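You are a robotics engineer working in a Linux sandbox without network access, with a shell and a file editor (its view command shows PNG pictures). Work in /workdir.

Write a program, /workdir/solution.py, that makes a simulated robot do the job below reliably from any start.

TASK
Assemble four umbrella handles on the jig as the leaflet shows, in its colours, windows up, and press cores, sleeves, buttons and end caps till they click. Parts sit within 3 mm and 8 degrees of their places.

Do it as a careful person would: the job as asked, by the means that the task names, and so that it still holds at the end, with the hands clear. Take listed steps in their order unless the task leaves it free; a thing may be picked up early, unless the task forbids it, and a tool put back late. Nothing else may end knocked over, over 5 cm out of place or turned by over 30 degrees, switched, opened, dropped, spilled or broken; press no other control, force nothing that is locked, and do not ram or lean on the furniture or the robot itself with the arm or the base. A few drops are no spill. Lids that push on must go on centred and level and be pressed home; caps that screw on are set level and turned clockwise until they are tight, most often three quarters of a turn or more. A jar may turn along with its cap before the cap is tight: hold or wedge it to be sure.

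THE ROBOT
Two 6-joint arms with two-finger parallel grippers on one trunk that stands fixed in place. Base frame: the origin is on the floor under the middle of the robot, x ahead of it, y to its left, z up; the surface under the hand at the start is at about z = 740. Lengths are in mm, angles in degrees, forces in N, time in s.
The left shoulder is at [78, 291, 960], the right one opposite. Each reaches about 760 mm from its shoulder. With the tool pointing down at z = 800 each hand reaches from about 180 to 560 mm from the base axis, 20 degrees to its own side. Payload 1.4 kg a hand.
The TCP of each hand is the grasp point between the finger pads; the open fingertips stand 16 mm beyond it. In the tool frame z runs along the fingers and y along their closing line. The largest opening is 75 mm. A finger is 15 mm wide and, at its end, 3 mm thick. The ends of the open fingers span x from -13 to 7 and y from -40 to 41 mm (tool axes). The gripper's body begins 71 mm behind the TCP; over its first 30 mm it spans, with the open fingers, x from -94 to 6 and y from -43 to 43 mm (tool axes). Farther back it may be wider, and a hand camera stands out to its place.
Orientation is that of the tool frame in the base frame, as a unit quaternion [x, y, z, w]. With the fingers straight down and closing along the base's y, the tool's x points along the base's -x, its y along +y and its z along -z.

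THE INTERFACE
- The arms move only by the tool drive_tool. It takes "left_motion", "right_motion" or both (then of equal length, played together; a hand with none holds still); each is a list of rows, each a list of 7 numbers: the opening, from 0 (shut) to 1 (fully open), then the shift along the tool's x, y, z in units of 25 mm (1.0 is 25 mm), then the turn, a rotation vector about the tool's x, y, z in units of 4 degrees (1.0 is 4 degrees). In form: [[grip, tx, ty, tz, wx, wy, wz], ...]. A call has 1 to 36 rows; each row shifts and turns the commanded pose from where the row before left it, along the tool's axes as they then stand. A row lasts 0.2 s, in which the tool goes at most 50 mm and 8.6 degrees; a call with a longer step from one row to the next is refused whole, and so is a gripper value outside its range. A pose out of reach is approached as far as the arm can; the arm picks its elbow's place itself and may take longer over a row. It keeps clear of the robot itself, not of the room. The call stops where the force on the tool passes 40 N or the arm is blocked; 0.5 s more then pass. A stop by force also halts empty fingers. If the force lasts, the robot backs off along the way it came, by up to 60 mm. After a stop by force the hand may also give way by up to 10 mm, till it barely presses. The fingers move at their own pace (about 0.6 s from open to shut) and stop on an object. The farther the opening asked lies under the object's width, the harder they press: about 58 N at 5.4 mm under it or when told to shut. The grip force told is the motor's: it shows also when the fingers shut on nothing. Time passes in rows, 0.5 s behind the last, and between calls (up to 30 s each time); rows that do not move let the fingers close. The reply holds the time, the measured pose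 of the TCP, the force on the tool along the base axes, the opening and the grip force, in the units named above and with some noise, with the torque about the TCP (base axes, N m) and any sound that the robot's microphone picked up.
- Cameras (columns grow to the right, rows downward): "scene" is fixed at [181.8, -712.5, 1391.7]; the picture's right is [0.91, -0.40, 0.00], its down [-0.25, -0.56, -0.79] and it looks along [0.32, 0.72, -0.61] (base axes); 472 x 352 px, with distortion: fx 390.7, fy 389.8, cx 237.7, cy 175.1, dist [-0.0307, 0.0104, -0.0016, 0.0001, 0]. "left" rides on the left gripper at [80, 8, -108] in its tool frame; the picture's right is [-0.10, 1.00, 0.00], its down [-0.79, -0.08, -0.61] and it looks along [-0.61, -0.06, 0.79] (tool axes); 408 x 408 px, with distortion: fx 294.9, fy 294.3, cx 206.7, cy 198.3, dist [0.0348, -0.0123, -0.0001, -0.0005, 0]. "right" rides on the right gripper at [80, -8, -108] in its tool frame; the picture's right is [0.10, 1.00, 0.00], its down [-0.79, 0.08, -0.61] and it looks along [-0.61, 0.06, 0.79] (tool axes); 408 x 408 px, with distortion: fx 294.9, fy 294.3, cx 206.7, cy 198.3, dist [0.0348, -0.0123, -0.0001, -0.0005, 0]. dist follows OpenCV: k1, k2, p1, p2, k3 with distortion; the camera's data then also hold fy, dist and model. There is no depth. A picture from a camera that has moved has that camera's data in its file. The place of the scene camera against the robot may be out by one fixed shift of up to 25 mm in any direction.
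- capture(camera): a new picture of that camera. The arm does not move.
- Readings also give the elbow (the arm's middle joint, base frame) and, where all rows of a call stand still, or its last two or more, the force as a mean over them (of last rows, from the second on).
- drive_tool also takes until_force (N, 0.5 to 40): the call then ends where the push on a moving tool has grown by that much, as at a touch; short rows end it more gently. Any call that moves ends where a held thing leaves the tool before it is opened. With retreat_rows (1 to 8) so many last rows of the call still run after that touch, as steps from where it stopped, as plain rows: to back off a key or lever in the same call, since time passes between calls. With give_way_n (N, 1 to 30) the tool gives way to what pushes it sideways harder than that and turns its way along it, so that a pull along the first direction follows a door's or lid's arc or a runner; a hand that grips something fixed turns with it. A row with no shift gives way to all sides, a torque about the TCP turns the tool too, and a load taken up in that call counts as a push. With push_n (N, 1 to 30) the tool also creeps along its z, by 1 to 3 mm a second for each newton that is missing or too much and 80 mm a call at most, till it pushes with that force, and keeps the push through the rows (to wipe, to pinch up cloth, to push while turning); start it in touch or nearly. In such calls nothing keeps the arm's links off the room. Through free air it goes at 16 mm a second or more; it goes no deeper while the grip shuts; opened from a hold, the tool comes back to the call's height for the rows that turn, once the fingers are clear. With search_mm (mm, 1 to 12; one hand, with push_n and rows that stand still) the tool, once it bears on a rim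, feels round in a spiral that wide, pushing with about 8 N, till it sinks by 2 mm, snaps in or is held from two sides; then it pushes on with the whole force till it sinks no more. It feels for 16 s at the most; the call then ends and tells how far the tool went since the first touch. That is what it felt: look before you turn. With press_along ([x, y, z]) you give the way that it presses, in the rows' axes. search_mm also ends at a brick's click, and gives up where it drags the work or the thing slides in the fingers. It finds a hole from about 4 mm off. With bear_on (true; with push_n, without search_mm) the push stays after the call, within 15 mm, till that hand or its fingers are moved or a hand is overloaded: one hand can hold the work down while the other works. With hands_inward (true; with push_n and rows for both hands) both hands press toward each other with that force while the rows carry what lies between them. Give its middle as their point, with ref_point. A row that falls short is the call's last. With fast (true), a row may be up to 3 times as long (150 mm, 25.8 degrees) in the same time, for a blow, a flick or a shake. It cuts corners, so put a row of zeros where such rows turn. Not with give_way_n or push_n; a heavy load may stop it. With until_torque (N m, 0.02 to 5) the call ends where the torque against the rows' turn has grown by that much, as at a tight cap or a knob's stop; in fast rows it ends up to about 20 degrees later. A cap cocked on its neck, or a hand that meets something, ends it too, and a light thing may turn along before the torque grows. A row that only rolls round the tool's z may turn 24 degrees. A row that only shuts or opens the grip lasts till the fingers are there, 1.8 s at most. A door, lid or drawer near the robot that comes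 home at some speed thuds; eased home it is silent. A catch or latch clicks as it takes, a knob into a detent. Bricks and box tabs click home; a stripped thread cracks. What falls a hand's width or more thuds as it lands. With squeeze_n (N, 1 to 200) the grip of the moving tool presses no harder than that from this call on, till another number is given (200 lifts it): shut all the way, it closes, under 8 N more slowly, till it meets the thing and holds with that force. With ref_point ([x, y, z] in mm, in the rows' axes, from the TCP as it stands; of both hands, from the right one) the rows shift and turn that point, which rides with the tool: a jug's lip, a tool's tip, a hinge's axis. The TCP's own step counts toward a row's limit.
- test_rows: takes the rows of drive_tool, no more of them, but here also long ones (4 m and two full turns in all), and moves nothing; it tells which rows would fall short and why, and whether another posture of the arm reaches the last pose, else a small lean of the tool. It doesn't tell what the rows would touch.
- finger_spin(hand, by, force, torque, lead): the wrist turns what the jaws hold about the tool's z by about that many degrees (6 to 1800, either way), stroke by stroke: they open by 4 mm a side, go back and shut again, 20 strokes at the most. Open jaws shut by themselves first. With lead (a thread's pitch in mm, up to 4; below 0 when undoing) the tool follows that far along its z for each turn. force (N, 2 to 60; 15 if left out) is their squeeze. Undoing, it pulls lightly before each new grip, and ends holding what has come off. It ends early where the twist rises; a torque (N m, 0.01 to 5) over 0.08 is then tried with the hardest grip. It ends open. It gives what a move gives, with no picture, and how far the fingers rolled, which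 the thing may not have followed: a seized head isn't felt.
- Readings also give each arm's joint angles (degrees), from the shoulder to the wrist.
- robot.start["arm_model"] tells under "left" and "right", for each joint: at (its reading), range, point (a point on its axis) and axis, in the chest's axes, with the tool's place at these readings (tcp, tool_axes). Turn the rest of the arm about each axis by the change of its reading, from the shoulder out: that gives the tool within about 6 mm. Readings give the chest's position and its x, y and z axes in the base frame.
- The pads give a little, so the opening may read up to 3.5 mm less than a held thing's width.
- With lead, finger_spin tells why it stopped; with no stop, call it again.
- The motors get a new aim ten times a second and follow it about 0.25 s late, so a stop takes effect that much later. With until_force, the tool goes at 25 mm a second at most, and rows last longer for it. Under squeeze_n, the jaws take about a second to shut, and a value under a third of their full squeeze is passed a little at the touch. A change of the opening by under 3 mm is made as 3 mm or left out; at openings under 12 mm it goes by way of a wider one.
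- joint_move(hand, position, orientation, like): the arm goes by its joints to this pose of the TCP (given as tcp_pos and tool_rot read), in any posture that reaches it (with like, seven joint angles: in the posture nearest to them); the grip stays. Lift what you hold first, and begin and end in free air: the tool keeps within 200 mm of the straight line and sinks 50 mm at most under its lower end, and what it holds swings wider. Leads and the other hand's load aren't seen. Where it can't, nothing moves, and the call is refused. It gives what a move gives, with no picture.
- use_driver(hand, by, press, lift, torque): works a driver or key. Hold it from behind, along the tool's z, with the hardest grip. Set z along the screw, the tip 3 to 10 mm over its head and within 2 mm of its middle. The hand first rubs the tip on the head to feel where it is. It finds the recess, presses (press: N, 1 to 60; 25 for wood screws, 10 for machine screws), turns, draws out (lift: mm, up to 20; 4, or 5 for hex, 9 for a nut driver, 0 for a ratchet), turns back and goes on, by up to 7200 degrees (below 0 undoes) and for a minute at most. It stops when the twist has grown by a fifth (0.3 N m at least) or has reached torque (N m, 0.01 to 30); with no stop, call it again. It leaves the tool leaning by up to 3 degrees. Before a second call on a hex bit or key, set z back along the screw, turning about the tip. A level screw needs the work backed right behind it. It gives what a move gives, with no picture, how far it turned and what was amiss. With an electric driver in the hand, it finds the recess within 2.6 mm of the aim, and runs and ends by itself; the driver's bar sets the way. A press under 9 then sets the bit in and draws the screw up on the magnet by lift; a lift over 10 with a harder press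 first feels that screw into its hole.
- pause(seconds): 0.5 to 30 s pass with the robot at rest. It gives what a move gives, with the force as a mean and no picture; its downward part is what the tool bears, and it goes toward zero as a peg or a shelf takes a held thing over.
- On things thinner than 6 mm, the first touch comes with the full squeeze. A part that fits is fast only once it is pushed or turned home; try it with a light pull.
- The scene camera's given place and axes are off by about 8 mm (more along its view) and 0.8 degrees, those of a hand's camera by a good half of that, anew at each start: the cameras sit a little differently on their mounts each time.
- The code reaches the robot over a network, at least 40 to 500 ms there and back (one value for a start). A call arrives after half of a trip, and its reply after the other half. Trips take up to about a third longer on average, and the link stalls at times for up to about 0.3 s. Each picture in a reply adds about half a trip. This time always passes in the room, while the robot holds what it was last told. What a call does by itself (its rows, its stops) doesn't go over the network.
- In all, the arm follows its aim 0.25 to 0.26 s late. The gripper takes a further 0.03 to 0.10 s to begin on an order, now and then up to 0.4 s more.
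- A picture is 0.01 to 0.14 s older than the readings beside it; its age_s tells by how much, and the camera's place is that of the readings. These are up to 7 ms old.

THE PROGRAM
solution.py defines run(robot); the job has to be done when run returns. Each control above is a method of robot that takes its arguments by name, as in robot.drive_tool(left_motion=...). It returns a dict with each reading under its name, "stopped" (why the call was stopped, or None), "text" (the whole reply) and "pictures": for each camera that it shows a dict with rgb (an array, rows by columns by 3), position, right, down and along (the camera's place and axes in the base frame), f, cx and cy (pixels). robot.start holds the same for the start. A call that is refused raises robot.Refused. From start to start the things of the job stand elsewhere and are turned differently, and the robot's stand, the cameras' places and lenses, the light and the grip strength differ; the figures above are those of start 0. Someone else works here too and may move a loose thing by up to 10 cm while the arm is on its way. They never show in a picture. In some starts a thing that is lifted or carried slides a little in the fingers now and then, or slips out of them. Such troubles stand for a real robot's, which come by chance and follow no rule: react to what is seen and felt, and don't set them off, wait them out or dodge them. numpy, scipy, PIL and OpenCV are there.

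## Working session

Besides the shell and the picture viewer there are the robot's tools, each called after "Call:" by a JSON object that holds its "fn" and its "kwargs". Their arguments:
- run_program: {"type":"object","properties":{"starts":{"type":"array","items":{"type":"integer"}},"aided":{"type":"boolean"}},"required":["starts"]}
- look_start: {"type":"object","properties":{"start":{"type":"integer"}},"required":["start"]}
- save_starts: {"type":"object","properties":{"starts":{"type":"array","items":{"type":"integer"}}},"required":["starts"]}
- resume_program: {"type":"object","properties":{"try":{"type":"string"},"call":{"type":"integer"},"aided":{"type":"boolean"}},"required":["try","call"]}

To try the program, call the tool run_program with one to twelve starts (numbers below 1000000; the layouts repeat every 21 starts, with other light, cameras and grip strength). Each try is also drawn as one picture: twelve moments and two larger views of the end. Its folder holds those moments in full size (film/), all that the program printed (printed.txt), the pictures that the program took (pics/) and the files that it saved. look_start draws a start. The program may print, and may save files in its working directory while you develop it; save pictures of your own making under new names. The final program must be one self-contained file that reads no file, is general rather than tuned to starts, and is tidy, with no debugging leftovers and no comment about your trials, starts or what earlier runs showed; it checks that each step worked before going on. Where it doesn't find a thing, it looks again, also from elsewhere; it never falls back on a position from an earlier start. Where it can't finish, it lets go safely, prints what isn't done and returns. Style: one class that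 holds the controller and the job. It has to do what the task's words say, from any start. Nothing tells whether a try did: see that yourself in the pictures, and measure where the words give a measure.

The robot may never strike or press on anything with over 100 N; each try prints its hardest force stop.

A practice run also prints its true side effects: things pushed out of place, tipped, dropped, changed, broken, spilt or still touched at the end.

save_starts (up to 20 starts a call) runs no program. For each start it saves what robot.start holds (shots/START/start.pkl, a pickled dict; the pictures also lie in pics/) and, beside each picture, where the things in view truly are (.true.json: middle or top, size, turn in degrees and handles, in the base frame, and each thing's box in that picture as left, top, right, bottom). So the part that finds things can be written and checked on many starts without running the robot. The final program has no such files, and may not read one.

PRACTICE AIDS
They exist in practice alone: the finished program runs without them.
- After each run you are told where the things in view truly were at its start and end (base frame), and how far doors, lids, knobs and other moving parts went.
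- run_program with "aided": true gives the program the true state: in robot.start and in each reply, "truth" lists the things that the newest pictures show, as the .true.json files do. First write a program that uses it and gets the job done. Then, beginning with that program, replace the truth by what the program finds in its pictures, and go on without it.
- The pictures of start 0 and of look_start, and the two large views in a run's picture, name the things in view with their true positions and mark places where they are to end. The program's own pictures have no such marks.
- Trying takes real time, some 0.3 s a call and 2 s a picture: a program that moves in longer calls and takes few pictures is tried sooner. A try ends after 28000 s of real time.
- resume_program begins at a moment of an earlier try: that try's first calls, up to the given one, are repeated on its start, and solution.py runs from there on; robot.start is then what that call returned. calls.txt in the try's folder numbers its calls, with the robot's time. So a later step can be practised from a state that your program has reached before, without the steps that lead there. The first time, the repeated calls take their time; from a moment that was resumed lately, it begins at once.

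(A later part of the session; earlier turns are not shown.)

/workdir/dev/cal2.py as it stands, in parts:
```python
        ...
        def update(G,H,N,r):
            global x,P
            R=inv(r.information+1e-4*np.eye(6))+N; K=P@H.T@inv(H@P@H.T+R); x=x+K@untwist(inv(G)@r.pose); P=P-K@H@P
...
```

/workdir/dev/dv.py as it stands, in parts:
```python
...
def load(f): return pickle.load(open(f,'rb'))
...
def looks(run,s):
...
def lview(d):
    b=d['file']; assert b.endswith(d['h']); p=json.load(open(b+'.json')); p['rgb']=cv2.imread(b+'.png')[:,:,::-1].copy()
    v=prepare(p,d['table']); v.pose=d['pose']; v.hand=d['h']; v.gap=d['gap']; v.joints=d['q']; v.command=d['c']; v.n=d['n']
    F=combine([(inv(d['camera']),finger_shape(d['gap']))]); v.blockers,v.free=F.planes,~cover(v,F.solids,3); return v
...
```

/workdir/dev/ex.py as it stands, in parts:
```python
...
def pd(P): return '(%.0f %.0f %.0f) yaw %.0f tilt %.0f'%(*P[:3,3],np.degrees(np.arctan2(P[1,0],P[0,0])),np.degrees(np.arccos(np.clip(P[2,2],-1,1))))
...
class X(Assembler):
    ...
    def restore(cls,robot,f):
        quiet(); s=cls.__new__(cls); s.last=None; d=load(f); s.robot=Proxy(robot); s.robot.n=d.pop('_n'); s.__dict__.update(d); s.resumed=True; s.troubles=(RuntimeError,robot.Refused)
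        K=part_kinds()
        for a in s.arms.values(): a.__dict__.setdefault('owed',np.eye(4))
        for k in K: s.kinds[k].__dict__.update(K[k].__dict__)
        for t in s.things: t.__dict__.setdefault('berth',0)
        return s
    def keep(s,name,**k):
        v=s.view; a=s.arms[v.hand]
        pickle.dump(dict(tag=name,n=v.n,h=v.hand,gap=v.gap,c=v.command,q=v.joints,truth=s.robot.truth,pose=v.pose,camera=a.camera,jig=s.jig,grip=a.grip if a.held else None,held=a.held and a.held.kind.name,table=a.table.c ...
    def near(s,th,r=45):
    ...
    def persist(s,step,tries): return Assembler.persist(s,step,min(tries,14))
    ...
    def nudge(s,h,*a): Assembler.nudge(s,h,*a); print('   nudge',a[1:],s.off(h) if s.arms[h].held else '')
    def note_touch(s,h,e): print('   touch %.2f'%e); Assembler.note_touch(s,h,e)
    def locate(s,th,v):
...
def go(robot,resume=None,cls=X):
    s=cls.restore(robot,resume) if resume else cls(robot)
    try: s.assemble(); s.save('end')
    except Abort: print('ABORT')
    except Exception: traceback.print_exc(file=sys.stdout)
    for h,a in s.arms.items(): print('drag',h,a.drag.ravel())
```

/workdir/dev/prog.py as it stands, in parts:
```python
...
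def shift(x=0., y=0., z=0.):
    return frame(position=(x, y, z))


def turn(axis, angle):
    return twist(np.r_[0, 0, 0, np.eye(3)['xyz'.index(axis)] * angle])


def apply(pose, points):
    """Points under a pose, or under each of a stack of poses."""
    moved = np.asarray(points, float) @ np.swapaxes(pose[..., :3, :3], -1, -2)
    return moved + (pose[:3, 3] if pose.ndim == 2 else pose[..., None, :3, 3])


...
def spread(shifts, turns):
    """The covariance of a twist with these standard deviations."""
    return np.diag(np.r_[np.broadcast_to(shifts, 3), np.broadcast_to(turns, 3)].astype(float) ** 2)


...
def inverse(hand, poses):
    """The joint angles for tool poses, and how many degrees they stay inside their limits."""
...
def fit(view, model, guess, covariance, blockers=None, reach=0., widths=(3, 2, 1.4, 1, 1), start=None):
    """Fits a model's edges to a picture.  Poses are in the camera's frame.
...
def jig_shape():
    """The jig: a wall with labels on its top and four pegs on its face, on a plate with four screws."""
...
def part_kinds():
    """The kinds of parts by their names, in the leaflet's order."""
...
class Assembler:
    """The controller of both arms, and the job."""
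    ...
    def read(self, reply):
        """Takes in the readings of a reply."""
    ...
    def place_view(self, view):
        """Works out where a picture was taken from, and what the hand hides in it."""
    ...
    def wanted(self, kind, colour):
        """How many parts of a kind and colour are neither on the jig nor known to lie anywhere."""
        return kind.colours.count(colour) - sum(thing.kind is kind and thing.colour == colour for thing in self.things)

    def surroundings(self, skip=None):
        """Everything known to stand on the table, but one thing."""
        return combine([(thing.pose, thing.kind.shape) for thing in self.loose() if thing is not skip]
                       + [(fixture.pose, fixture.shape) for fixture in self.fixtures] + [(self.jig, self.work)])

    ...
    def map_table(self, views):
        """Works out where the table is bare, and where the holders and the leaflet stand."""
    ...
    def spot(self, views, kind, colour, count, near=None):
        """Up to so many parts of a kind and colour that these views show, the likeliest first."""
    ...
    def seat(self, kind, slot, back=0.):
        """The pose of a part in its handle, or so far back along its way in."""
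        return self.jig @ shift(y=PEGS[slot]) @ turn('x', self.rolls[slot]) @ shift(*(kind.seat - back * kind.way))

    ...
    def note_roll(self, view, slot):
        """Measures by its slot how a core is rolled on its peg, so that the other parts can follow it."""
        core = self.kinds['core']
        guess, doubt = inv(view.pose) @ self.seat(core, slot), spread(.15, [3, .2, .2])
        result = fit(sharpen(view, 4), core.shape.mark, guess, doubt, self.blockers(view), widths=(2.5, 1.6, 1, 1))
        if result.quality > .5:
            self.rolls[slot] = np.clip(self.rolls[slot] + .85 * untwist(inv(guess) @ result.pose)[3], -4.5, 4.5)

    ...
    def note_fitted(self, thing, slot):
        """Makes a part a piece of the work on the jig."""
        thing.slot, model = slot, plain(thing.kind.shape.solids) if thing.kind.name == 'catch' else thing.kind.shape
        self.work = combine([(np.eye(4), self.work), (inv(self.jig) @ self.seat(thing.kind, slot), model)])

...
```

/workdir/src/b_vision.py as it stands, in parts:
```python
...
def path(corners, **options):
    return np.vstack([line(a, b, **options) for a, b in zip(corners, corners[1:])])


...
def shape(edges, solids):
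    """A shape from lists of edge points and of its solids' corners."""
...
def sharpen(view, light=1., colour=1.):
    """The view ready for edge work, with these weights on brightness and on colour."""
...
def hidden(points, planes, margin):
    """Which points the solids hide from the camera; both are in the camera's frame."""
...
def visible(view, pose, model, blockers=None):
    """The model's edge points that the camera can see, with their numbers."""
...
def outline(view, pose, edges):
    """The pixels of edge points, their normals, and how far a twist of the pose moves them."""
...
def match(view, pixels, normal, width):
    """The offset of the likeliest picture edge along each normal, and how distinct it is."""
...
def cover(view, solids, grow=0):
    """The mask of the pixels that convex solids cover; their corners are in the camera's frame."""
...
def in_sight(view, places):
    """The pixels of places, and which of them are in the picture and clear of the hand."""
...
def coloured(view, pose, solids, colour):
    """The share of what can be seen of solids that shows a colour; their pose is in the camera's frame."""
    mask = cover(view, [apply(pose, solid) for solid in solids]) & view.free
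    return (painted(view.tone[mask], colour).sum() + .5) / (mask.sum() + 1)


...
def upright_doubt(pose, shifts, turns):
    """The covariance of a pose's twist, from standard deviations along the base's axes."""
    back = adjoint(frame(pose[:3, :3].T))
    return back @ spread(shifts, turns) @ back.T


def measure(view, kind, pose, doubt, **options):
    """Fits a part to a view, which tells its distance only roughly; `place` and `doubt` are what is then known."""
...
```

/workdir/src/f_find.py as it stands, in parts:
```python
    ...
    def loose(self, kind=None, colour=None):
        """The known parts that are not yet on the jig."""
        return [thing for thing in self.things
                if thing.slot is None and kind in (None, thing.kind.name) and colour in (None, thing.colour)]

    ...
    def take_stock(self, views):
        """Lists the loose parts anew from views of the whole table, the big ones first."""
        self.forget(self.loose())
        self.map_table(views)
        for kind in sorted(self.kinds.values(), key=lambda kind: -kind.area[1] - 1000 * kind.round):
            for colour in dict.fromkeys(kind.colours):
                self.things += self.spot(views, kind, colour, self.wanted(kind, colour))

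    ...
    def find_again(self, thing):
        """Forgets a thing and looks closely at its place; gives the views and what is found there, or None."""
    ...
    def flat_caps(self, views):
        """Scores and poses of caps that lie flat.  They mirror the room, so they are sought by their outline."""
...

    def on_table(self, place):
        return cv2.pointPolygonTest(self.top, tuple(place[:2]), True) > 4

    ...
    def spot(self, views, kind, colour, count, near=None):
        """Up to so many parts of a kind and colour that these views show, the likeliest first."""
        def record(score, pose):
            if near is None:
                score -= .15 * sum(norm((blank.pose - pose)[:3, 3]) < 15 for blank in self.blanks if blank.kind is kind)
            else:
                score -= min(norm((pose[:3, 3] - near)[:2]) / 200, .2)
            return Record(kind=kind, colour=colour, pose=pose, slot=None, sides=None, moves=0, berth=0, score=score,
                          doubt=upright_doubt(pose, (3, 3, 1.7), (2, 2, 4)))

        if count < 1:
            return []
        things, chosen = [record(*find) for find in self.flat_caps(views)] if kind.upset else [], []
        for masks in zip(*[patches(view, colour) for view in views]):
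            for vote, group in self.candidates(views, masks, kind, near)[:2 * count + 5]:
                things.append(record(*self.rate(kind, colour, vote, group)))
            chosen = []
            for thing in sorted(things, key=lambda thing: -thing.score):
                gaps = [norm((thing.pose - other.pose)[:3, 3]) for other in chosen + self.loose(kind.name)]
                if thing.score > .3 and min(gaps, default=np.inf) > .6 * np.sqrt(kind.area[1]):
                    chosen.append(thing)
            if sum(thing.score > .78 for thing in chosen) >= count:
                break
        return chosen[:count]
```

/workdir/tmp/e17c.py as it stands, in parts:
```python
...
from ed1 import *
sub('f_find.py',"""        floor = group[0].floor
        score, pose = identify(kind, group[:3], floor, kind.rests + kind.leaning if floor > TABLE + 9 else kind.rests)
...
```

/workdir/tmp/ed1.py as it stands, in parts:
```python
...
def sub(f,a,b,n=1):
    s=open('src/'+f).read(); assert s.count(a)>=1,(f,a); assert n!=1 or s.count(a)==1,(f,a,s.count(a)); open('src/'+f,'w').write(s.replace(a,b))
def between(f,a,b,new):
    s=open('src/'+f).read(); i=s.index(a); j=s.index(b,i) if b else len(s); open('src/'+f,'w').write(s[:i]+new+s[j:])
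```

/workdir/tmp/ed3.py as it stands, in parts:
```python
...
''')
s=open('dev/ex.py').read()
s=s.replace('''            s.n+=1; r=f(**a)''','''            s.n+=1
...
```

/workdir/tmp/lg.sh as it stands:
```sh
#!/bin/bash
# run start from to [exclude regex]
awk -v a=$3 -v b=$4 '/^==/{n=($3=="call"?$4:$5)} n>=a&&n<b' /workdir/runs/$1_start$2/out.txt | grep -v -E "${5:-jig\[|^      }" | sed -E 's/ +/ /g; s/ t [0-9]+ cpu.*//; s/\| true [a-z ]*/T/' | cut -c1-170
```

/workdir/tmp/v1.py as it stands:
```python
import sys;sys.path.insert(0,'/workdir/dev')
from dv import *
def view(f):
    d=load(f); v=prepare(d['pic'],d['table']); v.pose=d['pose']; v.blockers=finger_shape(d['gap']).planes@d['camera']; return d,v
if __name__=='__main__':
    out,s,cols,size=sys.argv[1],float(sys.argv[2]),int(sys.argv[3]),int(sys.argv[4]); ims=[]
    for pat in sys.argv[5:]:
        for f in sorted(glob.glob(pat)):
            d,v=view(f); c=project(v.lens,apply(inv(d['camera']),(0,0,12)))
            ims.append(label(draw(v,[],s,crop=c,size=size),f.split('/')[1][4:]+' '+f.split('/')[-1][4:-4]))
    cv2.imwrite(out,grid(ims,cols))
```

View /workdir/tmp/o.png

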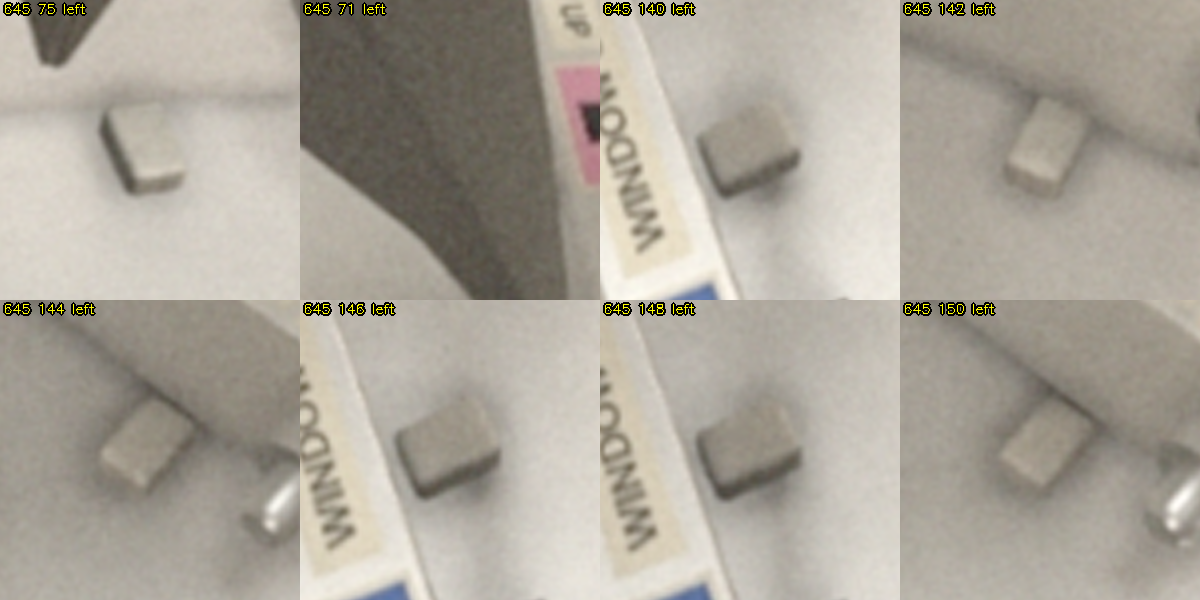

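```bash
cd /workdir && grep -l "survey_" tmp/*.py | xargs ls -t | head -5; cat $(grep -l "survey_" tmp/*.py | xargs ls -t | head -1) | head -30
```

```text
tmp/cmp.py
tmp/l6.py
tmp/c8.py
from v1 import *
import oldprog as O, prog as N
def same(a,b,p=''):
    if isinstance(a,Record):
        if set(vars(a))!=set(vars(b)): print('keys',p,set(vars(a))^set(vars(b)))
        for k in vars(a): same(getattr(a,k),getattr(b,k),p+'.'+k)
    elif isinstance(a,dict):
        for k in a: same(a[k],b[k],p+'.'+k)
    elif isinstance(a,(list,tuple)):
        if len(a)!=len(b): print('len',p)
        for i,(x,y) in enumerate(zip(a,b)): same(x,y,p+'[%d]'%i)
    elif isinstance(a,str) or a is None:
        if a!=b: print('diff',p,a,b)
    elif np.shape(a)!=np.shape(b) or not np.allclose(a,b,atol=1e-6): print('diff',p)
same(O.part_kinds(),N.part_kinds()); same(O.jig_shape(),N.jig_shape(),'jig'); same(O.tray_shape(),N.tray_shape()); same(O.finger_shape(75),N.finger_shape(75))
for k in dir(O):
    if k.isupper():
        if hasattr(N,k):
            if not isinstance(getattr(O,k),slice): same(getattr(O,k),getattr(N,k),k)
        else: print('gone',k)
import copy
for s in (86,):
    f=sorted(glob.glob('runs/041_start%d/state_*.pkl'%s))[0]; n=int(f[-8:-4]); R=[]
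    L=looks('041',s); sv=load(sorted(glob.glob('runs/041_start%d/survey_*.pkl'%s))[0])
    for M in (O,N):
        B=state('041',s,n); A=M.Assembler.__new__(M.Assembler); A.__dict__.update(B.__dict__); A.kinds=M.part_kinds()
        V=[lview([d for d in L if d['n']==c][-1]) for c in sv['calls']]
        A.take_stock(V); r=[[ (t.pose,t.score) for t in A.things]]
        for k in ('catch','button','cap'):
            th=A.loose(k)[0]; r.append(A.plan(th,th.kind.fitting,A.seat(th.kind,1)[None])); r.append(A.plan_stopover(th,1))
```

```bash
cd /workdir && cat > tmp/sv.py <<'EOF'
from v1 import *
def sviews(run,st,call):
    sv=load(f'runs/{run}_start{st}/survey_{call:04d}.pkl'); L=looks(run,st)
    n=min(int(x[-8:-4]) for x in glob.glob(f'runs/{run}_start{st}/state_*.pkl') if int(x[-8:-4])>=call)
    d=load(f'runs/{run}_start{st}/state_{n:04d}.pkl'); A=Assembler.__new__(Assembler); vars(A).update(d); A.kinds=part_kinds(); A.rolls=np.zeros(4)
    A.things=[]; A.blanks=[]; A.errors,A.doubt=sv['errors'],sv['doubt']; A.work=jig_shape(); V=[]
    for h in HANDS: A.arms[h].camera,A.arms[h].table=sv['arms'][h]
    for c in sv['calls']:
        x=dict([x for x in L if x['n']==c][-1]); x['table']=A.arms[x['h']].table; v=lview(x); A.place_view(v); V.append(v)
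    return A,V
EOF
cat > tmp/pb1.py <<'EOF'
from sv import *
from multiprocessing import Pool
def pale(self,views,kind):
    scene,finds=self.surroundings(),[]
    places=apply(self.jig,list(product((-60,-36,-12),range(-144,145,24),[-33.85])))
    views=[v for v in views if (in_sight(v,places)[1]&(norm(places-v.pose[:3,3],axis=1)<290)).any()]
    sharps=[sharpen(v,2,1) for v in views]; n=0
    for view in sharps:
        blockers=scene.planes@shift(z=2.5)@view.pose
        near=in_sight(view,places)[1]&(norm(places-view.pose[:3,3],axis=1)<290)&~hidden(apply(inv(view.pose),places+(0,0,6)),blockers,0)
        for place,yaw in product(places[near],range(0,180,45)):
            guess=shift(*place)@turn('z',yaw)@kind.rests[0]; n+=1
            r=fit(view,kind.shape,inv(view.pose)@guess,spread([12,12,1],[1,1,15]),reach=18)
            if r.quality>.5: finds.append((r.quality,view.pose@r.pose))
    out=[]
    for q,pose in sorted(finds,key=lambda f:-f[0]):
        if any(norm((pose-o[1])[:3,3])<8 for o in out): continue
        Q=[];C=[]
        for v in sharps:
            blockers=scene.planes@shift(z=2.5)@v.pose; g=inv(v.pose)@pose
            if norm(g[:3,3])<330 and len(visible(v,g,kind.shape,blockers)[0])>30:
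                r=measure(v,kind,pose,upright_doubt(pose,(3,3,1.5),(2,2,5)),blockers=blockers,reach=8); Q.append(r.quality)
                m=cover(v,[apply(r.pose,kind.shape.solids[0])]); C.append(np.median(v.tone[m],axis=0))
        out.append((q,pose,Q,C))
    return out,n,len(views)
def job(a):
    A,V=sviews(*a); k=A.kinds['button']; A.map_table(V)
    for kind in sorted(A.kinds.values(), key=lambda kind: -kind.area[1] - 1000 * kind.round):
        for colour in dict.fromkeys(kind.colours):
            if not(kind is k and colour=='white'): A.things += A.spot(V, kind, colour, A.wanted(kind, colour))
    t=time.time(); out,n,nv=pale(A,V,k); s='%s fits %d views %d t %.1f cands %d'%(a,n,nv,time.time()-t,len(out))
    for q,pose,Q,C in sorted(out,key=lambda o:-np.median(o[2] or [0]))[:3]:
        if Q: s+='\n    %s q %.2f med %.2f n %d tone %s'%(np.round(apply(inv(A.jig),pose[:3,3])),q,np.median(Q),len(Q),np.median(C,axis=0))
    return s
if __name__=='__main__':
    with Pool(2) as p:
        for s in p.map(job,eval(sys.argv[1])): print(s)
EOF
time python tmp/pb1.py "[('065',645,75),('065',645,138),('065',645,240),('048',225,77),('032',99,76),('028',78,77)]"
```

```text
('065', 645, 75) fits 1040 views 14 t 6.7 cands 14
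    [-13.  97. -30.] q 0.84 med 0.84 n 5 tone [-1.4  -0.04 -0.16]
    [-14.  -6. -29.] q 0.80 med 0.65 n 12 tone [-0.43 -0.03 -0.12]
    [ -14. -153.  -30.] q 0.54 med 0.55 n 3 tone [ 0.37 -0.06 -0.19]
('065', 645, 138) fits 412 views 6 t 2.7 cands 9
    [-13.  -6. -30.] q 0.73 med 0.67 n 5 tone [-0.35 -0.02 -0.11]
    [-13.   2. -30.] q 0.62 med 0.53 n 5 tone [-0.34 -0.03 -0.11]
    [  1.  40. -30.] q 0.51 med 0.47 n 1 tone [-0.42 -0.03 -0.13]
('065', 645, 240) fits 424 views 7 t 2.8 cands 13
    [  0. -59. -30.] q 0.57 med 0.67 n 1 tone [-0.51 -0.02 -0.12]
    [-13.  -7. -30.] q 0.83 med 0.63 n 4 tone [-0.31 -0.03 -0.12]
    [ -7.  91. -30.] q 0.57 med 0.63 n 2 tone [-0.92 -0.04 -0.15]
('048', 225, 77) fits 1008 views 14 t 6.6 cands 11
    [-13.  -5. -29.] q 0.84 med 0.76 n 13 tone [-0.31 -0.03 -0.12]
    [-13.  97. -29.] q 0.88 med 0.75 n 4 tone [-1.41 -0.05 -0.16]
    [ -4.  -9. -30.] q 0.50 med 0.57 n 12 tone [-0.16 -0.04 -0.13]
('032', 99, 76) fits 1044 views 14 t 6.6 cands 12
    [-14.  98. -30.] q 0.95 med 0.84 n 5 tone [-1.43 -0.05 -0.17]
    [-14.  -5. -29.] q 0.81 med 0.62 n 12 tone [-0.4  -0.04 -0.12]
    [ -65. -151.  -30.] q 0.53 med 0.52 n 4 tone [ 0.01 -0.05 -0.16]
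('028', 78, 77) fits 1000 views 14 t 6.3 cands 14
    [-13.  97. -29.] q 0.85 med 0.84 n 5 tone [-1.42 -0.05 -0.16]
    [-13.  -6. -29.] q 0.82 med 0.70 n 13 tone [-0.32 -0.03 -0.12]
    [ -66. -150.  -30.] q 0.53 med 0.49 n 5 tone [-0.06 -0.05 -0.16]
real	0m45.423s
user	1m17.550s
sys	0m1.971s
```

```bash
cd /workdir && cat > tmp/e17d.py <<'EOF'
import sys; sys.path.insert(0,'tmp')
from ed1 import *
sub('f_find.py',"    def on_table(self, place):",'''    def pale_buttons(self, views, kind):
        """Scores and poses of white buttons on the jig's plate.  It is as pale, so they are sought by their outline."""
        places = apply(self.jig, list(product((-60, -36, -12), range(-144, 145, 24), [-29.7])))
        scene, doubt = self.surroundings(), spread([12, 12, 1], [1, 1, 15])
        for view in (sharpen(view, 2) for view in views):
            points = apply(inv(view.pose), places)
            exposed = in_sight(view, places)[1] & ~hidden(points, scene.planes @ view.pose, -1)
            for place, yaw in product(places[exposed & (norm(points, axis=1) < 290)], range(0, 180, 45)):
                result = fit(view, kind.shape, inv(view.pose) @ shift(*place) @ turn('z', yaw), doubt, reach=18)
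                white = result.quality > .62 and coloured(view, result.pose, kind.patch, 'white') > .5
                if white and result.support > 30:
                    yield result.quality - .1, view.pose @ result.pose

    def on_table(self, place):''')
sub('f_find.py',"""        things, chosen = [record(*find) for find in self.flat_caps(views)] if kind.upset else [], []
""","""        things, chosen = [record(*find) for find in self.flat_caps(views)] if kind.upset else [], []
        if kind.name == 'button' and colour == 'white':
            things += [record(*find) for find in self.pale_buttons(views, kind)]
""")
EOF
python tmp/e17d.py && python build.py && cat > tmp/pb2.py <<'EOF'
from sv import *
from multiprocessing import Pool
def job(a):
    A,V=sviews(*a); k=A.kinds['button']; P=[]; f=A.pale_buttons
    def g(v,kind): P.extend(f(v,kind)); return P
    A.pale_buttons=g; A.take_stock(V); out=[]
    for q,p in sorted(P,key=lambda x:-x[0]):
        if not any(norm((p-o[1])[:3,3])<10 for o in out): out.append((q,p))
    w=A.loose('button','white')
    return '%s (%d) %s | outline %s'%(a,a[1]%21,w and (np.round(apply(inv(A.jig),w[0].pose[:3,3])),round(float(w[0].score),2)),[(np.round(apply(inv(A.jig),p[:3,3])),round(float(q),2)) for q,p in out[:3]])
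if __name__=='__main__':
    C=[]
    for d in sorted(glob.glob('runs/065_start*')+glob.glob('runs/057_start*')+glob.glob('runs/048_start22*')):
        f=sorted(glob.glob(d+'/survey_*'))
        if f: C.append((d[5:8],int(d[14:]),int(f[0][-8:-4])))
    with Pool(2) as p:
        for s in p.map(job,C): print(s.replace('array','').replace('.,',',').replace('.]',']'))
EOF
time python tmp/pb2.py
```

```text
('048', 220, 76) (10) (([-113, -245,  -38]), 0.93) | outline [(([ -4, 104, -29]), 0.58)]
('048', 222, 78) (12) (([-272, -194,  -38]), 0.91) | outline [(([ -8,  62, -30]), 0.56), (([-12, -30, -30]), 0.54), (([-11, -44, -30]), 0.53)]
('048', 225, 77) (15) (([-13,  -5, -29]), 0.98) | outline [(([-13,  -5, -29]), 0.74), (([ -12, -110,  -30]), 0.56), (([ -6, -42, -30]), 0.55)]
('048', 226, 78) (16) (([-102,  -18,  -38]), 0.96) | outline [(([ -8, -46, -30]), 0.54), (([ -8,  62, -30]), 0.54)]
('048', 227, 82) (17) (([ -63, -483,  -38]), 0.88) | outline [(([-10,  60, -30]), 0.54), (([  2,  88, -30]), 0.53), (([  -7, -104,  -30]), 0.53)]
('048', 228, 79) (18) (([  53, -439,  -38]), 0.85) | outline [(([-13,  58, -30]), 0.57)]
('048', 229, 78) (19) (([-145, -496,  -38]), 0.96) | outline [(([ -0, -59, -30]), 0.57), (([ -9, -28, -30]), 0.55), (([ -2, 103, -29]), 0.54)]
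('057', 50008, 81) (7) (([-154, -219,  -38]), 0.85) | outline [(([ -6, -55, -30]), 0.66), (([-15,  60, -30]), 0.63), (([  5, -12, -30]), 0.61)]
('057', 50010, 75) (9) (([-118, -394,  -34]), 0.87) | outline [(([ -4,  28, -29]), 0.53), (([-16,  59, -30]), 0.52)]
('057', 50019, 80) (18) (([  54, -440,  -38]), 0.91) | outline [(([-13,  60, -30]), 0.55), (([  1, -60, -30]), 0.55), (([-11, 143, -30]), 0.54)]
('057', 50021, 77) (20) (([-204,  -33,  -38]), 0.87) | outline [(([ -4,  29, -29]), 0.57)]
('065', 631, 74) (1) (([-229, -367,  -38]), 0.88) | outline [(([  2, -61, -30]), 0.57), (([ -11, -109,  -30]), 0.54), (([   3, -146,  -30]), 0.53)]
('065', 633, 76) (3) (([  51, -154,  -38]), 0.98) | outline [(([ -12, -100,  -29]), 0.53), (([-12, 115, -30]), 0.52), (([  5,  87, -29]), 0.52)]
('065', 636, 78) (6) (([-251, -202,  -38]), 0.94) | outline [(([  1, -16, -30]), 0.52)]
('065', 637, 79) (7) (([-155, -218,  -38]), 0.87) | outline [(([ -7, -55, -30]), 0.61), (([ -3,  75, -29]), 0.61), (([ -7, -22, -30]), 0.61)]
('065', 638, 82) (8) (([ -97, -169,  -38]), 0.9) | outline [(([ -3, 105, -29]), 0.56), (([-10, -39, -29]), 0.55)]
('065', 639, 77) (9) (([-119, -395,  -34]), 0.83) | outline [(([-16,  59, -30]), 0.58), (([-19,   6, -30]), 0.57), (([-15, -41, -30]), 0.53)]
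('065', 640, 76) (10) (([-113, -245,  -38]), 0.97) | outline [(([   1, -127,  -29]), 0.57), (([-11,  61, -30]), 0.55), (([ -0, -61, -30]), 0.54)]
('065', 641, 82) (11) (([  58, -409,  -38]), 0.86) | outline [(([-12, 108, -30]), 0.63), (([-16, -83, -29]), 0.62), (([-10, -60, -30]), 0.62)]
('065', 643, 77) (13) (([-193, -162,  -38]), 0.88) | outline [(([  6, -78, -29]), 0.56), (([ -6, -20, -30]), 0.55)]
('065', 645, 75) (15) (([-14,  -6, -29]), 0.7) | outline [(([-14,  -6, -29]), 0.7), (([   5, -150,  -29]), 0.53), (([-13, -18, -30]), 0.53)]
('065', 648, 80) (18) (([  54, -439,  -38]), 0.87) | outline [(([-12,  59, -30]), 0.65), (([-20,   0, -30]), 0.64), (([  0, -59, -30]), 0.54)]
('065', 650, 77) (20) (([-203,  -32,  -38]), 0.8) | outline [(([-16,  62, -30]), 0.6), (([  3, 125, -29]), 0.55), (([-15, -39, -29]), 0.54)]
real	3m3.967s
user	5m42.929s
sys	0m6.181s
```

```bash
cd /workdir && cat > tmp/e17e.py <<'EOF'
import sys; sys.path.insert(0,'tmp')
from ed1 import *
between('f_find.py',"    def pale_buttons(","    def on_table(self, place):",'''    def pale_buttons(self, views, kind):
        """Scores and poses of white buttons on the jig's plate.  It is as pale, so they are sought by their outline."""
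        def exposed(view, places):
            points = apply(inv(view.pose), places)
            close = in_sight(view, places)[1] & (norm(points, axis=1) < 290)
            return close & ~hidden(points, scene.planes @ view.pose, 1)

        places = apply(self.jig, list(product((-60, -36, -12), range(-144, 145, 24), [-29.7])))
        scene, views = self.surroundings(), [sharpen(view, 2) for view in views]
        for view in views:
            for place, yaw in product(places[exposed(view, places)], range(0, 180, 45)):
                guess = inv(view.pose) @ shift(*place) @ turn('z', yaw)
                result = fit(view, kind.shape, guess, spread([12, 12, 1], [1, 1, 15]), reach=18)
                if result.quality > .6 and coloured(view, result.pose, kind.patch, 'white') > .5:
                    pose = view.pose @ result.pose
                    qualities = [measure(other, kind, pose, spread([3, 3, 1.5], [2, 2, 5]), reach=8).quality
                                 for other in views if exposed(other, pose[None, :3, 3])[0]]
                    if len(qualities) > 1:
                        yield np.mean(qualities), pose

''')
EOF
python tmp/e17e.py && python build.py && sed -i "s/glob.glob('runs\/065_start\*')+glob.glob('runs\/057_start\*')+glob.glob('runs\/048_start22\*')/glob.glob('runs\/065_start6[45]*')+glob.glob('runs\/065_start637')+glob.glob('runs\/057_start50008')+glob.glob('runs\/048_start225')+glob.glob('runs\/032_start99')+glob.glob('runs\/028_start78')+glob.glob('runs\/027_start57')/" tmp/pb2.py && time python tmp/pb2.py
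```

```text
multiprocessing.pool.RemoteTraceback: 
"""
Traceback (most recent call last):
  File "/workdir/tmp/pb2.py", line 4, in job
    A,V=sviews(*a); k=A.kinds['button']; P=[]; f=A.pale_buttons
        ~~~~~~^^^^
  File "/workdir/tmp/sv.py", line 3, in sviews
    sv=load(f'runs/{run}_start{st}/survey_{call:04d}.pkl'); L=looks(run,st)
                                                              ~~~~~^^^^^^^^
  File "/workdir/dev/dv.py", line 58, in looks
    for d in L: d['file']=M[d['n']]
                          ~^^^^^^^^
KeyError: 8
"""

The above exception was the direct cause of the following exception:

Traceback (most recent call last):
  File "/workdir/tmp/pb2.py", line 17, in <module>
    for s in p.map(job,C): print(s.replace('array','').replace('.,',',').replace('.]',']'))
             ~~~~~^^^^^^^
KeyError: 8

real	1m36.858s
user	2m34.665s
sys	0m5.019s
```

```bash
cd /workdir && sed -i "s/+glob.glob('runs\/027_start57')//; s/p.map(job,C)/p.imap(job,C+[('065',645,138),('065',645,240)])/" tmp/pb2.py && time python tmp/pb2.py
```

```text
('028', 78, 77) (15) (([-13,  -8, -29]), 0.85) | outline [(([-14,  -5, -29]), 0.71), (([-13, -18, -30]), 0.4)]
('032', 99, 76) (15) (([-13,  -6, -29]), 0.71) | outline [(([-13,  -6, -30]), 0.67), (([-21, -40, -30]), 0.28)]
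('048', 225, 77) (15) (([-13,  -5, -29]), 0.98) | outline [(([-13,  -5, -29]), 0.73), (([ -8, -40, -30]), 0.36), (([ -8,  57, -29]), 0.21)]
('057', 50008, 81) (7) (([-154, -219,  -38]), 0.85) | outline [(([-15,  60, -30]), 0.22), (([ -9,  72, -29]), 0.2)]
('065', 637, 79) (7) (([-155, -218,  -38]), 0.87) | outline [(([-13, -46, -30]), 0.39), (([ -3,  75, -29]), 0.36), (([ -6,  36, -29]), 0.35)]
('065', 640, 76) (10) (([-113, -245,  -38]), 0.97) | outline [(([-10, 143, -30]), 0.33), (([-11,  61, -30]), 0.26), (([ -5,  27, -29]), 0.25)]
('065', 641, 82) (11) (([  58, -409,  -38]), 0.86) | outline [(([ -8, 101, -30]), 0.35), (([ -7,  13, -30]), 0.29), (([-10, -60, -30]), 0.27)]
('065', 643, 77) (13) (([-193, -162,  -38]), 0.88) | outline [(([ -6, -11, -30]), 0.56), (([ -67, -155,  -30]), 0.45), (([-15,  56, -30]), 0.27)]
('065', 645, 75) (15) (([-13,  -6, -29]), 0.71) | outline [(([-13,  -6, -29]), 0.71), (([-13, -18, -30]), 0.37), (([ -6,   9, -30]), 0.22)]
('065', 648, 80) (18) (([  54, -439,  -38]), 0.87) | outline [(([-13,  56, -30]), 0.26), (([-12, -32, -30]), 0.25)]
('065', 650, 77) (20) (([-203,  -32,  -38]), 0.8) | outline [(([ -66, -155,  -30]), 0.43), (([-16,  62, -30]), 0.28), (([-15, -39, -29]), 0.28)]
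('065', 645, 138) (15) (([-13,  -6, -30]), 0.67) | outline [(([-13,  -6, -30]), 0.67), (([-12, -67, -30]), 0.22)]
('065', 645, 240) (15) (([-13,  -7, -29]), 0.65) | outline [(([-13,  -7, -29]), 0.65), (([ -4, -73, -30]), 0.38)]
real	1m42.105s
user	3m6.664s
sys	0m5.805s
```

```bash
cd /workdir && python - <<'EOF'
import sys; sys.path.insert(0,'tmp')
from ed1 import *
sub('f_find.py',"                    if len(qualities) > 1:\n","                    if len(qualities) > 1 and np.mean(qualities) > .5:\n")
EOF
python build.py; grep -E "^==|inspect.*white button" runs/065_start645/out.txt | head -12 | cut -c1-170; cat > tmp/pb3.py <<'EOF'
from sv import *
A,V=sviews('065',645,75); A.take_stock(V); L=looks('065',645); import copy
N=sorted({d['n'] for d in L}); 
for lo,hi in eval(sys.argv[1]):
  ns=[n for n in N if lo<n<=hi]
  for a,b in zip(ns[::2],ns[1::2]):
    B=copy.copy(A); th=B.loose('button','white')[0]
    B.look_at=lambda *x,**k:[lview([d for d in L if d['n']==n][-1]) for n in (a,b)]
    _,f=B.find_again(th); print(a,b,f and (np.round(f.pose[:3,3],1),round(float(np.degrees(np.arctan2(f.pose[1,0],f.pose[0,0])))),round(float(f.score),2),'agree' if not hasattr(f,'kind') else ''))
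EOF
python tmp/pb3.py "[(75,87),(138,150),(177,189),(240,252)]"
```

```text
  inspect[75+12] white button (688 266 748) yaw 78 tilt 86 s0.53 -> NONE | no truth near
  inspect[138+12] white button (514 97 756) yaw -152 tilt 90 s0.39 -> (511 114 752) yaw 3 tilt 177 s0.56 | true white button (511 114 752) yaw 4.0 tilt 0
== clear  call 150 t 313 cpu 26 MB 309
  inspect[177+12] white button (511 114 752) yaw 3 tilt 177 s0.56 -> NONE | true white button (511 114 752) yaw 4.0 tilt 0
  inspect[240+12] white button (660 151 761) yaw -12 tilt 50 s0.42 -> NONE | no truth near
== clear  call 252 t 521 cpu 47 MB 309
== core 0  call 273 t 571 cpu 55 MB 309
== core 1  call 313 t 652 cpu 57 MB 311
== core 2  call 362 t 738 cpu 59 MB 311
== core 3  call 408 t 815 cpu 61 MB 311
== catch 0  call 451 t 884 cpu 63 MB 311
== catch 1  call 509 t 982 cpu 65 MB 311
77 79 None
81 83 None
85 87 None
140 142 (array([511.3, 114.2, 752.1]), 3, 0.68, '')
144 146 (array([511.4, 114. , 752.3]), 4, 0.71, '')
148 150 (array([511.4, 114.2, 752. ]), 3, 0.67, '')
179 181 (array([510.4, 114.1, 751.8]), 1, 0.69, '')
183 185 (array([510.8, 113.5, 751.9]), 5, 0.67, '')
187 189 (array([511.1, 114.3, 752.3]), 6, 0.71, 'agree')
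242 244 (array([510.6, 114.7, 751.7]), 24, 0.36, '')
246 248 None
250 252 None
```

```bash
cd /workdir && python - <<'EOF'
s=open('dev/ex.py').read()
s=s.replace("        for t in s.things: t.__dict__.setdefault('berth',0)\n","""        for t in s.things: t.__dict__.setdefault('berth',0)
        s.__dict__.setdefault('rolls',np.zeros(4))
        for h,a in s.arms.items():
            if np.shape(a.home)==(4,4): a.home=inverse(h,a.home)[0]
""")
s=s.replace("    def note_touch(s,h,e)","""    def note_roll(s,v,slot): Assembler.note_roll(s,v,slot); print('   CORE ROLL',slot,'%.1f'%s.rolls[slot])
    def find_button(s,h,th,slot):
        r=Assembler.find_button(s,h,th,slot); print('  FIND BUTTON',r if r is None else pd(r),s.near(Record(kind=th.kind,pose=s.seat(th.kind,slot)))); return r
    def note_touch(s,h,e)""")
open('dev/ex.py','w').write(s)
EOF
cat > solution.py <<'EOF'
import sys;sys.path.insert(0,'/workdir/dev')
from ex import *
class Y(X):
    def assemble(s):
        k=s.kinds['catch']; th=[t for t in s.things if t.kind is k and t.slot==0][0]; th.slot=None; th.pose=s.seat(k,0)
        s.work=jig_shape()
        for t in s.things:
            if t.slot is not None: s.note_fitted(t,t.slot)
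        s.persist(partial(s.fit_part,k,0),6); s.persist(partial(s.fit_part,k,1),6)
def run(robot): go(robot,'/workdir/runs/065_start638/state_0354.pkl',Y)
EOF
```

```text
(no output)
```

Call:
{"fn": "resume_program", "kwargs": {"try": "065_start638", "call": 354, "aided": true}}

```text
start 638: the program ran to its end; ended at 797 s after 129 calls; force stops 0; side effects: none; picture: runs/068_start638/film.png
truly, at the start (base frame, mm): beige catch middle [479.0, -80.0, 761.0], turned -69.0 degrees; beige catch middle [528.0, -258.0, 746.0], turned 30.0 degrees; beige catch middle [583.0, -8.0, 753.0], turned -94.0 degrees; beige catch middle [563.0, -411.0, 753.0], turned 110.0 degrees; sprung core middle [366.0, -205.0, 767.0], turned 162.0 degrees; sprung core middle [347.0, -264.0, 767.0], turned 162.0 degrees; sprung core middle [327.0, -323.0, 767.0], turned 162.0 degrees; sprung core middle [307.0, -381.0, 767.0], turned 162.0 degrees; black grip sleeve middle [347.0, 264.0, 770.0], turned 176.0 degrees; blue grip sleeve middle [355.0, 388.0, 770.0], turned 176.0 degrees; pink grip sleeve middle [351.0, 326.0, 770.0], turned 176.0 degrees; teal grip sleeve middle [343.0, 202.0, 770.0], turned 176.0 degrees; red button middle [528.0, -183.0, 744.0], turned 174.0 degrees; white button middle [428.0, -149.0, 744.0], turned 84.0 degrees; black button middle [577.0, -270.0, 744.0], turned 131.0 degrees; yellow button middle [421.0, -452.0, 744.0], turned -40.0 degrees
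truly, at the end (base frame, mm): beige catch middle [494.0, 60.0, 786.0], turned -180.0 degrees; beige catch middle [528.0, -258.0, 746.0], turned 30.0 degrees; beige catch middle [494.0, 141.0, 786.0], turned -180.0 degrees; beige catch middle [563.0, -411.0, 753.0], turned 110.0 degrees; sprung core middle [483.0, 140.0, 782.0], turned 90.0 degrees; sprung core middle [483.0, 60.0, 782.0], turned -90.0 degrees; sprung core middle [483.0, -20.0, 782.0], turned -90.0 degrees; sprung core middle [483.0, -100.0, 782.0], turned -90.0 degrees; black grip sleeve middle [347.0, 264.0, 770.0], turned 176.0 degrees; pink grip sleeve middle [351.0, 326.0, 770.0], turned 176.0 degrees; teal grip sleeve middle [343.0, 202.0, 770.0], turned 176.0 degrees; red button middle [528.0, -183.0, 744.0], turned 174.0 degrees; white button middle [428.0, -149.0, 744.0], turned 84.0 degrees; black button middle [577.0, -270.0, 744.0], turned 131.0 degrees; yellow button middle [421.0, -452.0, 744.0], turned -40.0 degrees; end cap middle [561.0, 368.0, 770.0], turned -144.0 degrees
```

```bash
cd /workdir && bash tmp/lg.sh 068 638 0 1000 'jig\[|^      |settle|locate|grip\[' | head -50
```

```text
== catch 0 call 354
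 REVISIT beige catch (495 140 786) yaw 0 tilt 0 s0.85
 poke [ 0.58 -1.04 3.99] T(494 141 796) yaw 0.0 tilt 33 at [494.53 140.39 806.06]
 poke [-1.93 0.07 5.7 ] T(493 141 796) yaw 0.0 tilt 33 at [494.54 140.35 804.8 ]
 poke [ 0.67 -1.02 2.55] T(494 141 796) yaw 0.0 tilt 33 at [494.54 140.38 808.15]
 stage? beige catch (494 142 796) yaw 1 tilt 33 s0.85 direct None
 pick[381] left cost 0.3 w 17.2 open 31.2 [ -0. -4.3 21.7 14.1 14.1 -89.2] tool [-11. -12. -89.]
 STAGED beige catch (468 249 753) yaw 165 tilt 0 s0.85 call 399
 catch check[399] | no truth near
== catch 0 call 399
 inspect[399+4] beige catch (468 249 753) yaw 165 tilt 0 s0.85 -> (469 248 753) yaw 166 tilt 0 s0.88 T(468 248 753) yaw 165.0 tilt 0
 pick[403] left cost 0.0 w 22.5 open 36.5 [ -0.8 0. 15.8 0. -10. 0. ] tool [ -1. -10. -14.]
 mount[413]
 CORE ROLL 0 -3.1
 slide 23.6 (-0.5 0.5) r[-3. -0.9 0.1] -> 17.1 (1.1 0.2) r[-3.2 -1.4 0. ]
 entered[426] [0. 0.]
 slide 17.1 (1.1 0.2) r[-3.2 -1.4 0. ] -> 11.1 (-0.8 0.4) r[-3.1 -0.4 -0.2]
 catch check[431] T(494 141 786) yaw -180.0 tilt 4
 MOUNTED catch 0 clicks 4
== catch 1 call 431
 inspect[431+5] beige catch (361 -104 754) yaw -30 tilt 0 s0.91 -> (359 -106 753) yaw -30 tilt 3 s0.90 T(359 -106 753) yaw 150.0 tilt 0
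 pick[436] left cost 0.0 w 22.5 open 36.5 [ -0.8 0. 15.8 0. -10. 0. ] tool [ -1. -8. -30.]
 mount[449]
 CORE ROLL 1 1.9
 slide 22.6 (-0.9 0.2) r[2. 0. 0.4] -> 20.7 (-0.9 -0.1) r[ 2. -0. 0.5]
 nudge (2.2, 1.3) 20.2 (-1.4 -0.4) r[1.9 0. 0.3]
 touch -0.51
 slide 26.5 (0.9 -0.7) r[ 2. -0.6 0.2] -> 17.0 (1.0 -0.5) r[ 2. -0.4 0.2]
 entered[471] [0.25 0. ]
 slide 17.0 (1.0 -0.5) r[ 2. -0.4 0.2] -> 15.9 (1.7 -1.7) r[ 1.5 -0.4 -0.1]
 nudge (2.5, 1.5) 16.1 (1.6 -1.8) r[ 1.5 -0.4 -0.2]
 slide 16.1 (1.6 -1.8) r[ 1.5 -0.4 -0.2] -> 15.6 (1.7 -1.6) r[ 1.4 -0.4 -0.2]
 nudge (3.0, 3.0) 15.9 (1.5 -1.7) r[ 1.5 -0.4 -0.1]
 slide 15.9 (1.5 -1.7) r[ 1.5 -0.4 -0.1] -> 16.0 (1.3 -1.7) r[ 1.4 -0.4 -0.1]
 nudge (3.5, 4.5) 15.6 (-0.0 -2.3) r[ 1.3 -0.1 -0.2]
 slide 15.6 (-0.0 -2.3) r[ 1.3 -0.1 -0.2] -> 16.0 (0.1 -1.8) r[ 1.3 0. -0.2]
 nudge (4.0, 6.0) 9.8 (0.1 0.7) r[ 2. 0.1 -0.1]
 catch check[483] T(494 60 786) yaw -180.0 tilt 2
 MOUNTED catch 1 clicks 4
== end call 483
drag left [ 0.03 0.05 -0.17 0.1 0.01 -0.07 -0.03 -0.04 0.21 0.05 -0.07 -0.1 ]
drag right [ 0. 0.02 -0.03 0.01 -0. -0. -0.06 -0.01 -0.02 0.08 -0.02 0.09]
```

```bash
cd /workdir && cat > tmp/cs1.py <<'EOF'
import re,glob,numpy as np
np.set_printoptions(precision=2,suppress=True,linewidth=200)
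R=[]
for f in sorted(glob.glob('runs/0[4-6]*_start*/out.txt')):
    kind=None; seq=None
    for l in open(f):
        if l.startswith('=='): kind=l.split()[1]; slot=l.split()[2]; seq=None
        if kind!='catch': continue
        m=re.match(r'  pick\[\d+\] (\w+) .*\[(.*?)\] tool',l)
        if m: hand=m[1]; pitch=-float(m[2].split()[4])
        if l.startswith('  entered'): seq=[]; R.append((f[5:-8],slot,hand,pitch,seq))
        m=re.match(r'   slide (\S+) \((\S+) (\S+)\).*-> (\S+) \((\S+) (\S+)\) r\[(.*)\]',l)
        if m and seq is not None: seq.append([float(x) for x in m.groups()[:6]]+[float(x) for x in m[7].split()])
        if 'catch check' in l or 'grip[' in l: seq=None
R=[r for r in R if r[4]]
for hand in ('left','right'):
    A=np.array([r[4][0]+[len(r[4])] for r in R if r[2]==hand]); st=(A[:,3]>14.5)
    print(hand,len(A),'stalled',st.sum(),'n slides',np.bincount(A[:,9].astype(int)))
    print('  stalled start xy',A[st,1:3].mean(0),A[st,1:3].std(0),'end',A[st,3:9].mean(0),A[st,3:9].std(0))
    print('  passed  start xy',A[~st,1:3].mean(0),A[~st,1:3].std(0),'end',A[~st,3:9].mean(0),A[~st,3:9].std(0))
    print(np.round(A[st][:,3:6],1).tolist())
EOF
python tmp/cs1.py
```

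```text
left 103 stalled 22 n slides [ 0 84  4  2  8  5]
  stalled start xy [ 0.33 -0.06] [0.67 0.92] end [16.58  0.54 -0.29 -0.05 -0.17 -0.05] [0.78 0.62 1.19 0.45 0.22 0.19]
  passed  start xy [ 0.11 -0.1 ] [0.67 0.66] end [10.4   0.08 -0.2  -0.07 -0.03  0.03] [0.95 0.69 0.71 0.38 0.19 0.17]
[[15.6, 1.0, -1.6], [16.8, 0.7, 0.3], [18.1, -0.6, 0.6], [16.7, 0.3, -1.3], [16.1, 0.2, -2.1], [17.3, 1.5, -0.2], [15.9, 0.9, 0.8], [16.2, 1.0, -0.8], [17.5, -0.1, -0.9], [15.5, 1.1, -0.0], [15.7, 0.5, 1.6], [16.7, -0.3, 1.7], [16.2, 1.2, -1.7], [16.3, 0.3, 1.7], [17.2, -0.0, 0.4], [16.6, -0.3, 1.5], [16.2, 0.3, -0.6], [18.1, 0.8, -1.5], [17.9, 1.2, -0.5], [15.9, -0.3, -1.5], [16.3, 0.8, -0.5], [15.9, 1.7, -1.7]]
right 56 stalled 16 n slides [ 0 41  5  6  2  2]
  stalled start xy [-0.09  0.46] [0.88 1.13] end [16.19  0.27  0.59  0.13 -0.12  0.13] [0.72 0.78 1.23 0.27 0.26 0.19]
  passed  start xy [-0.01  0.02] [0.61 0.68] end [10.11  0.   -0.07  0.02 -0.07 -0.  ] [0.85 0.53 0.57 0.14 0.16 0.14]
[[16.6, -0.6, -1.0], [16.0, 1.0, 0.9], [15.1, 0.4, -0.9], [17.0, 1.1, 1.8], [15.8, -0.3, 1.4], [15.7, -0.6, -1.1], [16.5, 1.4, 0.7], [14.7, -0.4, 0.6], [16.9, 0.3, 0.9], [16.4, 0.6, 0.4], [15.9, -0.2, -0.5], [16.3, 1.7, 2.5], [15.4, -1.3, -0.9], [17.5, 0.5, -0.2], [16.3, 0.5, 2.7], [16.9, 0.3, 2.1]]
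```

```bash
cd /workdir && cat > solution.py <<'EOF'
import sys;sys.path.insert(0,'/workdir/dev')
from ex import *
def run(robot): go(robot,'/workdir/runs/065_start648/state_0958.pkl')
EOF
```

```text
(no output)
```

Call:
{"fn": "resume_program", "kwargs": {"try": "065_start648", "call": 958, "aided": true}}

```text
start 648: the program ran to its end; ended at 2956 s after 1094 calls; force stops 0; side effects: none; picture: runs/069_start648/film.png
truly, at the start (base frame, mm): beige catch middle [374.0, -1.0, 753.0], turned -146.0 degrees; beige catch middle [504.0, 10.0, 761.0], turned 133.0 degrees; beige catch middle [345.0, 62.0, 753.0], turned 130.0 degrees; beige catch middle [368.0, -427.0, 753.0], turned 106.0 degrees; sprung core middle [359.0, -147.0, 767.0], turned 180.0 degrees; sprung core middle [359.0, -209.0, 767.0], turned -180.0 degrees; sprung core middle [359.0, -271.0, 767.0], turned 180.0 degrees; sprung core middle [359.0, -333.0, 767.0], turned 180.0 degrees; black grip sleeve middle [316.0, 285.0, 770.0], turned 179.0 degrees; blue grip sleeve middle [318.0, 409.0, 770.0], turned 179.0 degrees; pink grip sleeve middle [317.0, 347.0, 770.0], turned 179.0 degrees; teal grip sleeve middle [315.0, 223.0, 770.0], turned 179.0 degrees; red button middle [292.0, -285.0, 744.0], turned 146.0 degrees; white button middle [572.0, -374.0, 744.0], turned -33.0 degrees; black button middle [459.0, -317.0, 754.0], turned -12.0 degrees; end cap middle [517.0, 370.0, 770.0], turned 179.0 degrees
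truly, at the end (base frame, mm): black grip sleeve middle [468.0, 190.0, 782.0], turned -94.0 degrees; blue grip sleeve middle [468.0, 110.0, 782.0], turned 107.0 degrees; pink grip sleeve middle [468.0, 30.0, 782.0], turned -98.0 degrees; teal grip sleeve middle [468.0, -50.0, 782.0], turned -116.0 degrees; red button middle [493.0, 191.0, 803.0], turned -1.0 degrees; white button middle [488.0, 109.0, 805.0], turned -4.0 degrees; black button middle [493.0, 29.0, 803.0], turned 0.0 degrees; yellow button middle [495.0, -50.0, 803.0], turned -179.0 degrees; end cap middle [516.0, 370.0, 770.0], turned -158.0 degrees; end cap middle [425.0, -50.0, 782.0], turned 93.0 degrees; end cap middle [425.0, 30.0, 782.0], turned -119.0 degrees; end cap middle [425.0, 190.0, 782.0], turned -123.0 degrees; sleeve holder middle [319.0, 318.0, 747.0], turned -91.0 degrees; core holder middle [360.0, -240.0, 750.0], turned -90.0 degrees; ring holder middle [470.0, -248.0, 751.0], turned -96.0 degrees; cap holder middle [534.0, 396.0, 749.0], turned -123.0 degrees
```

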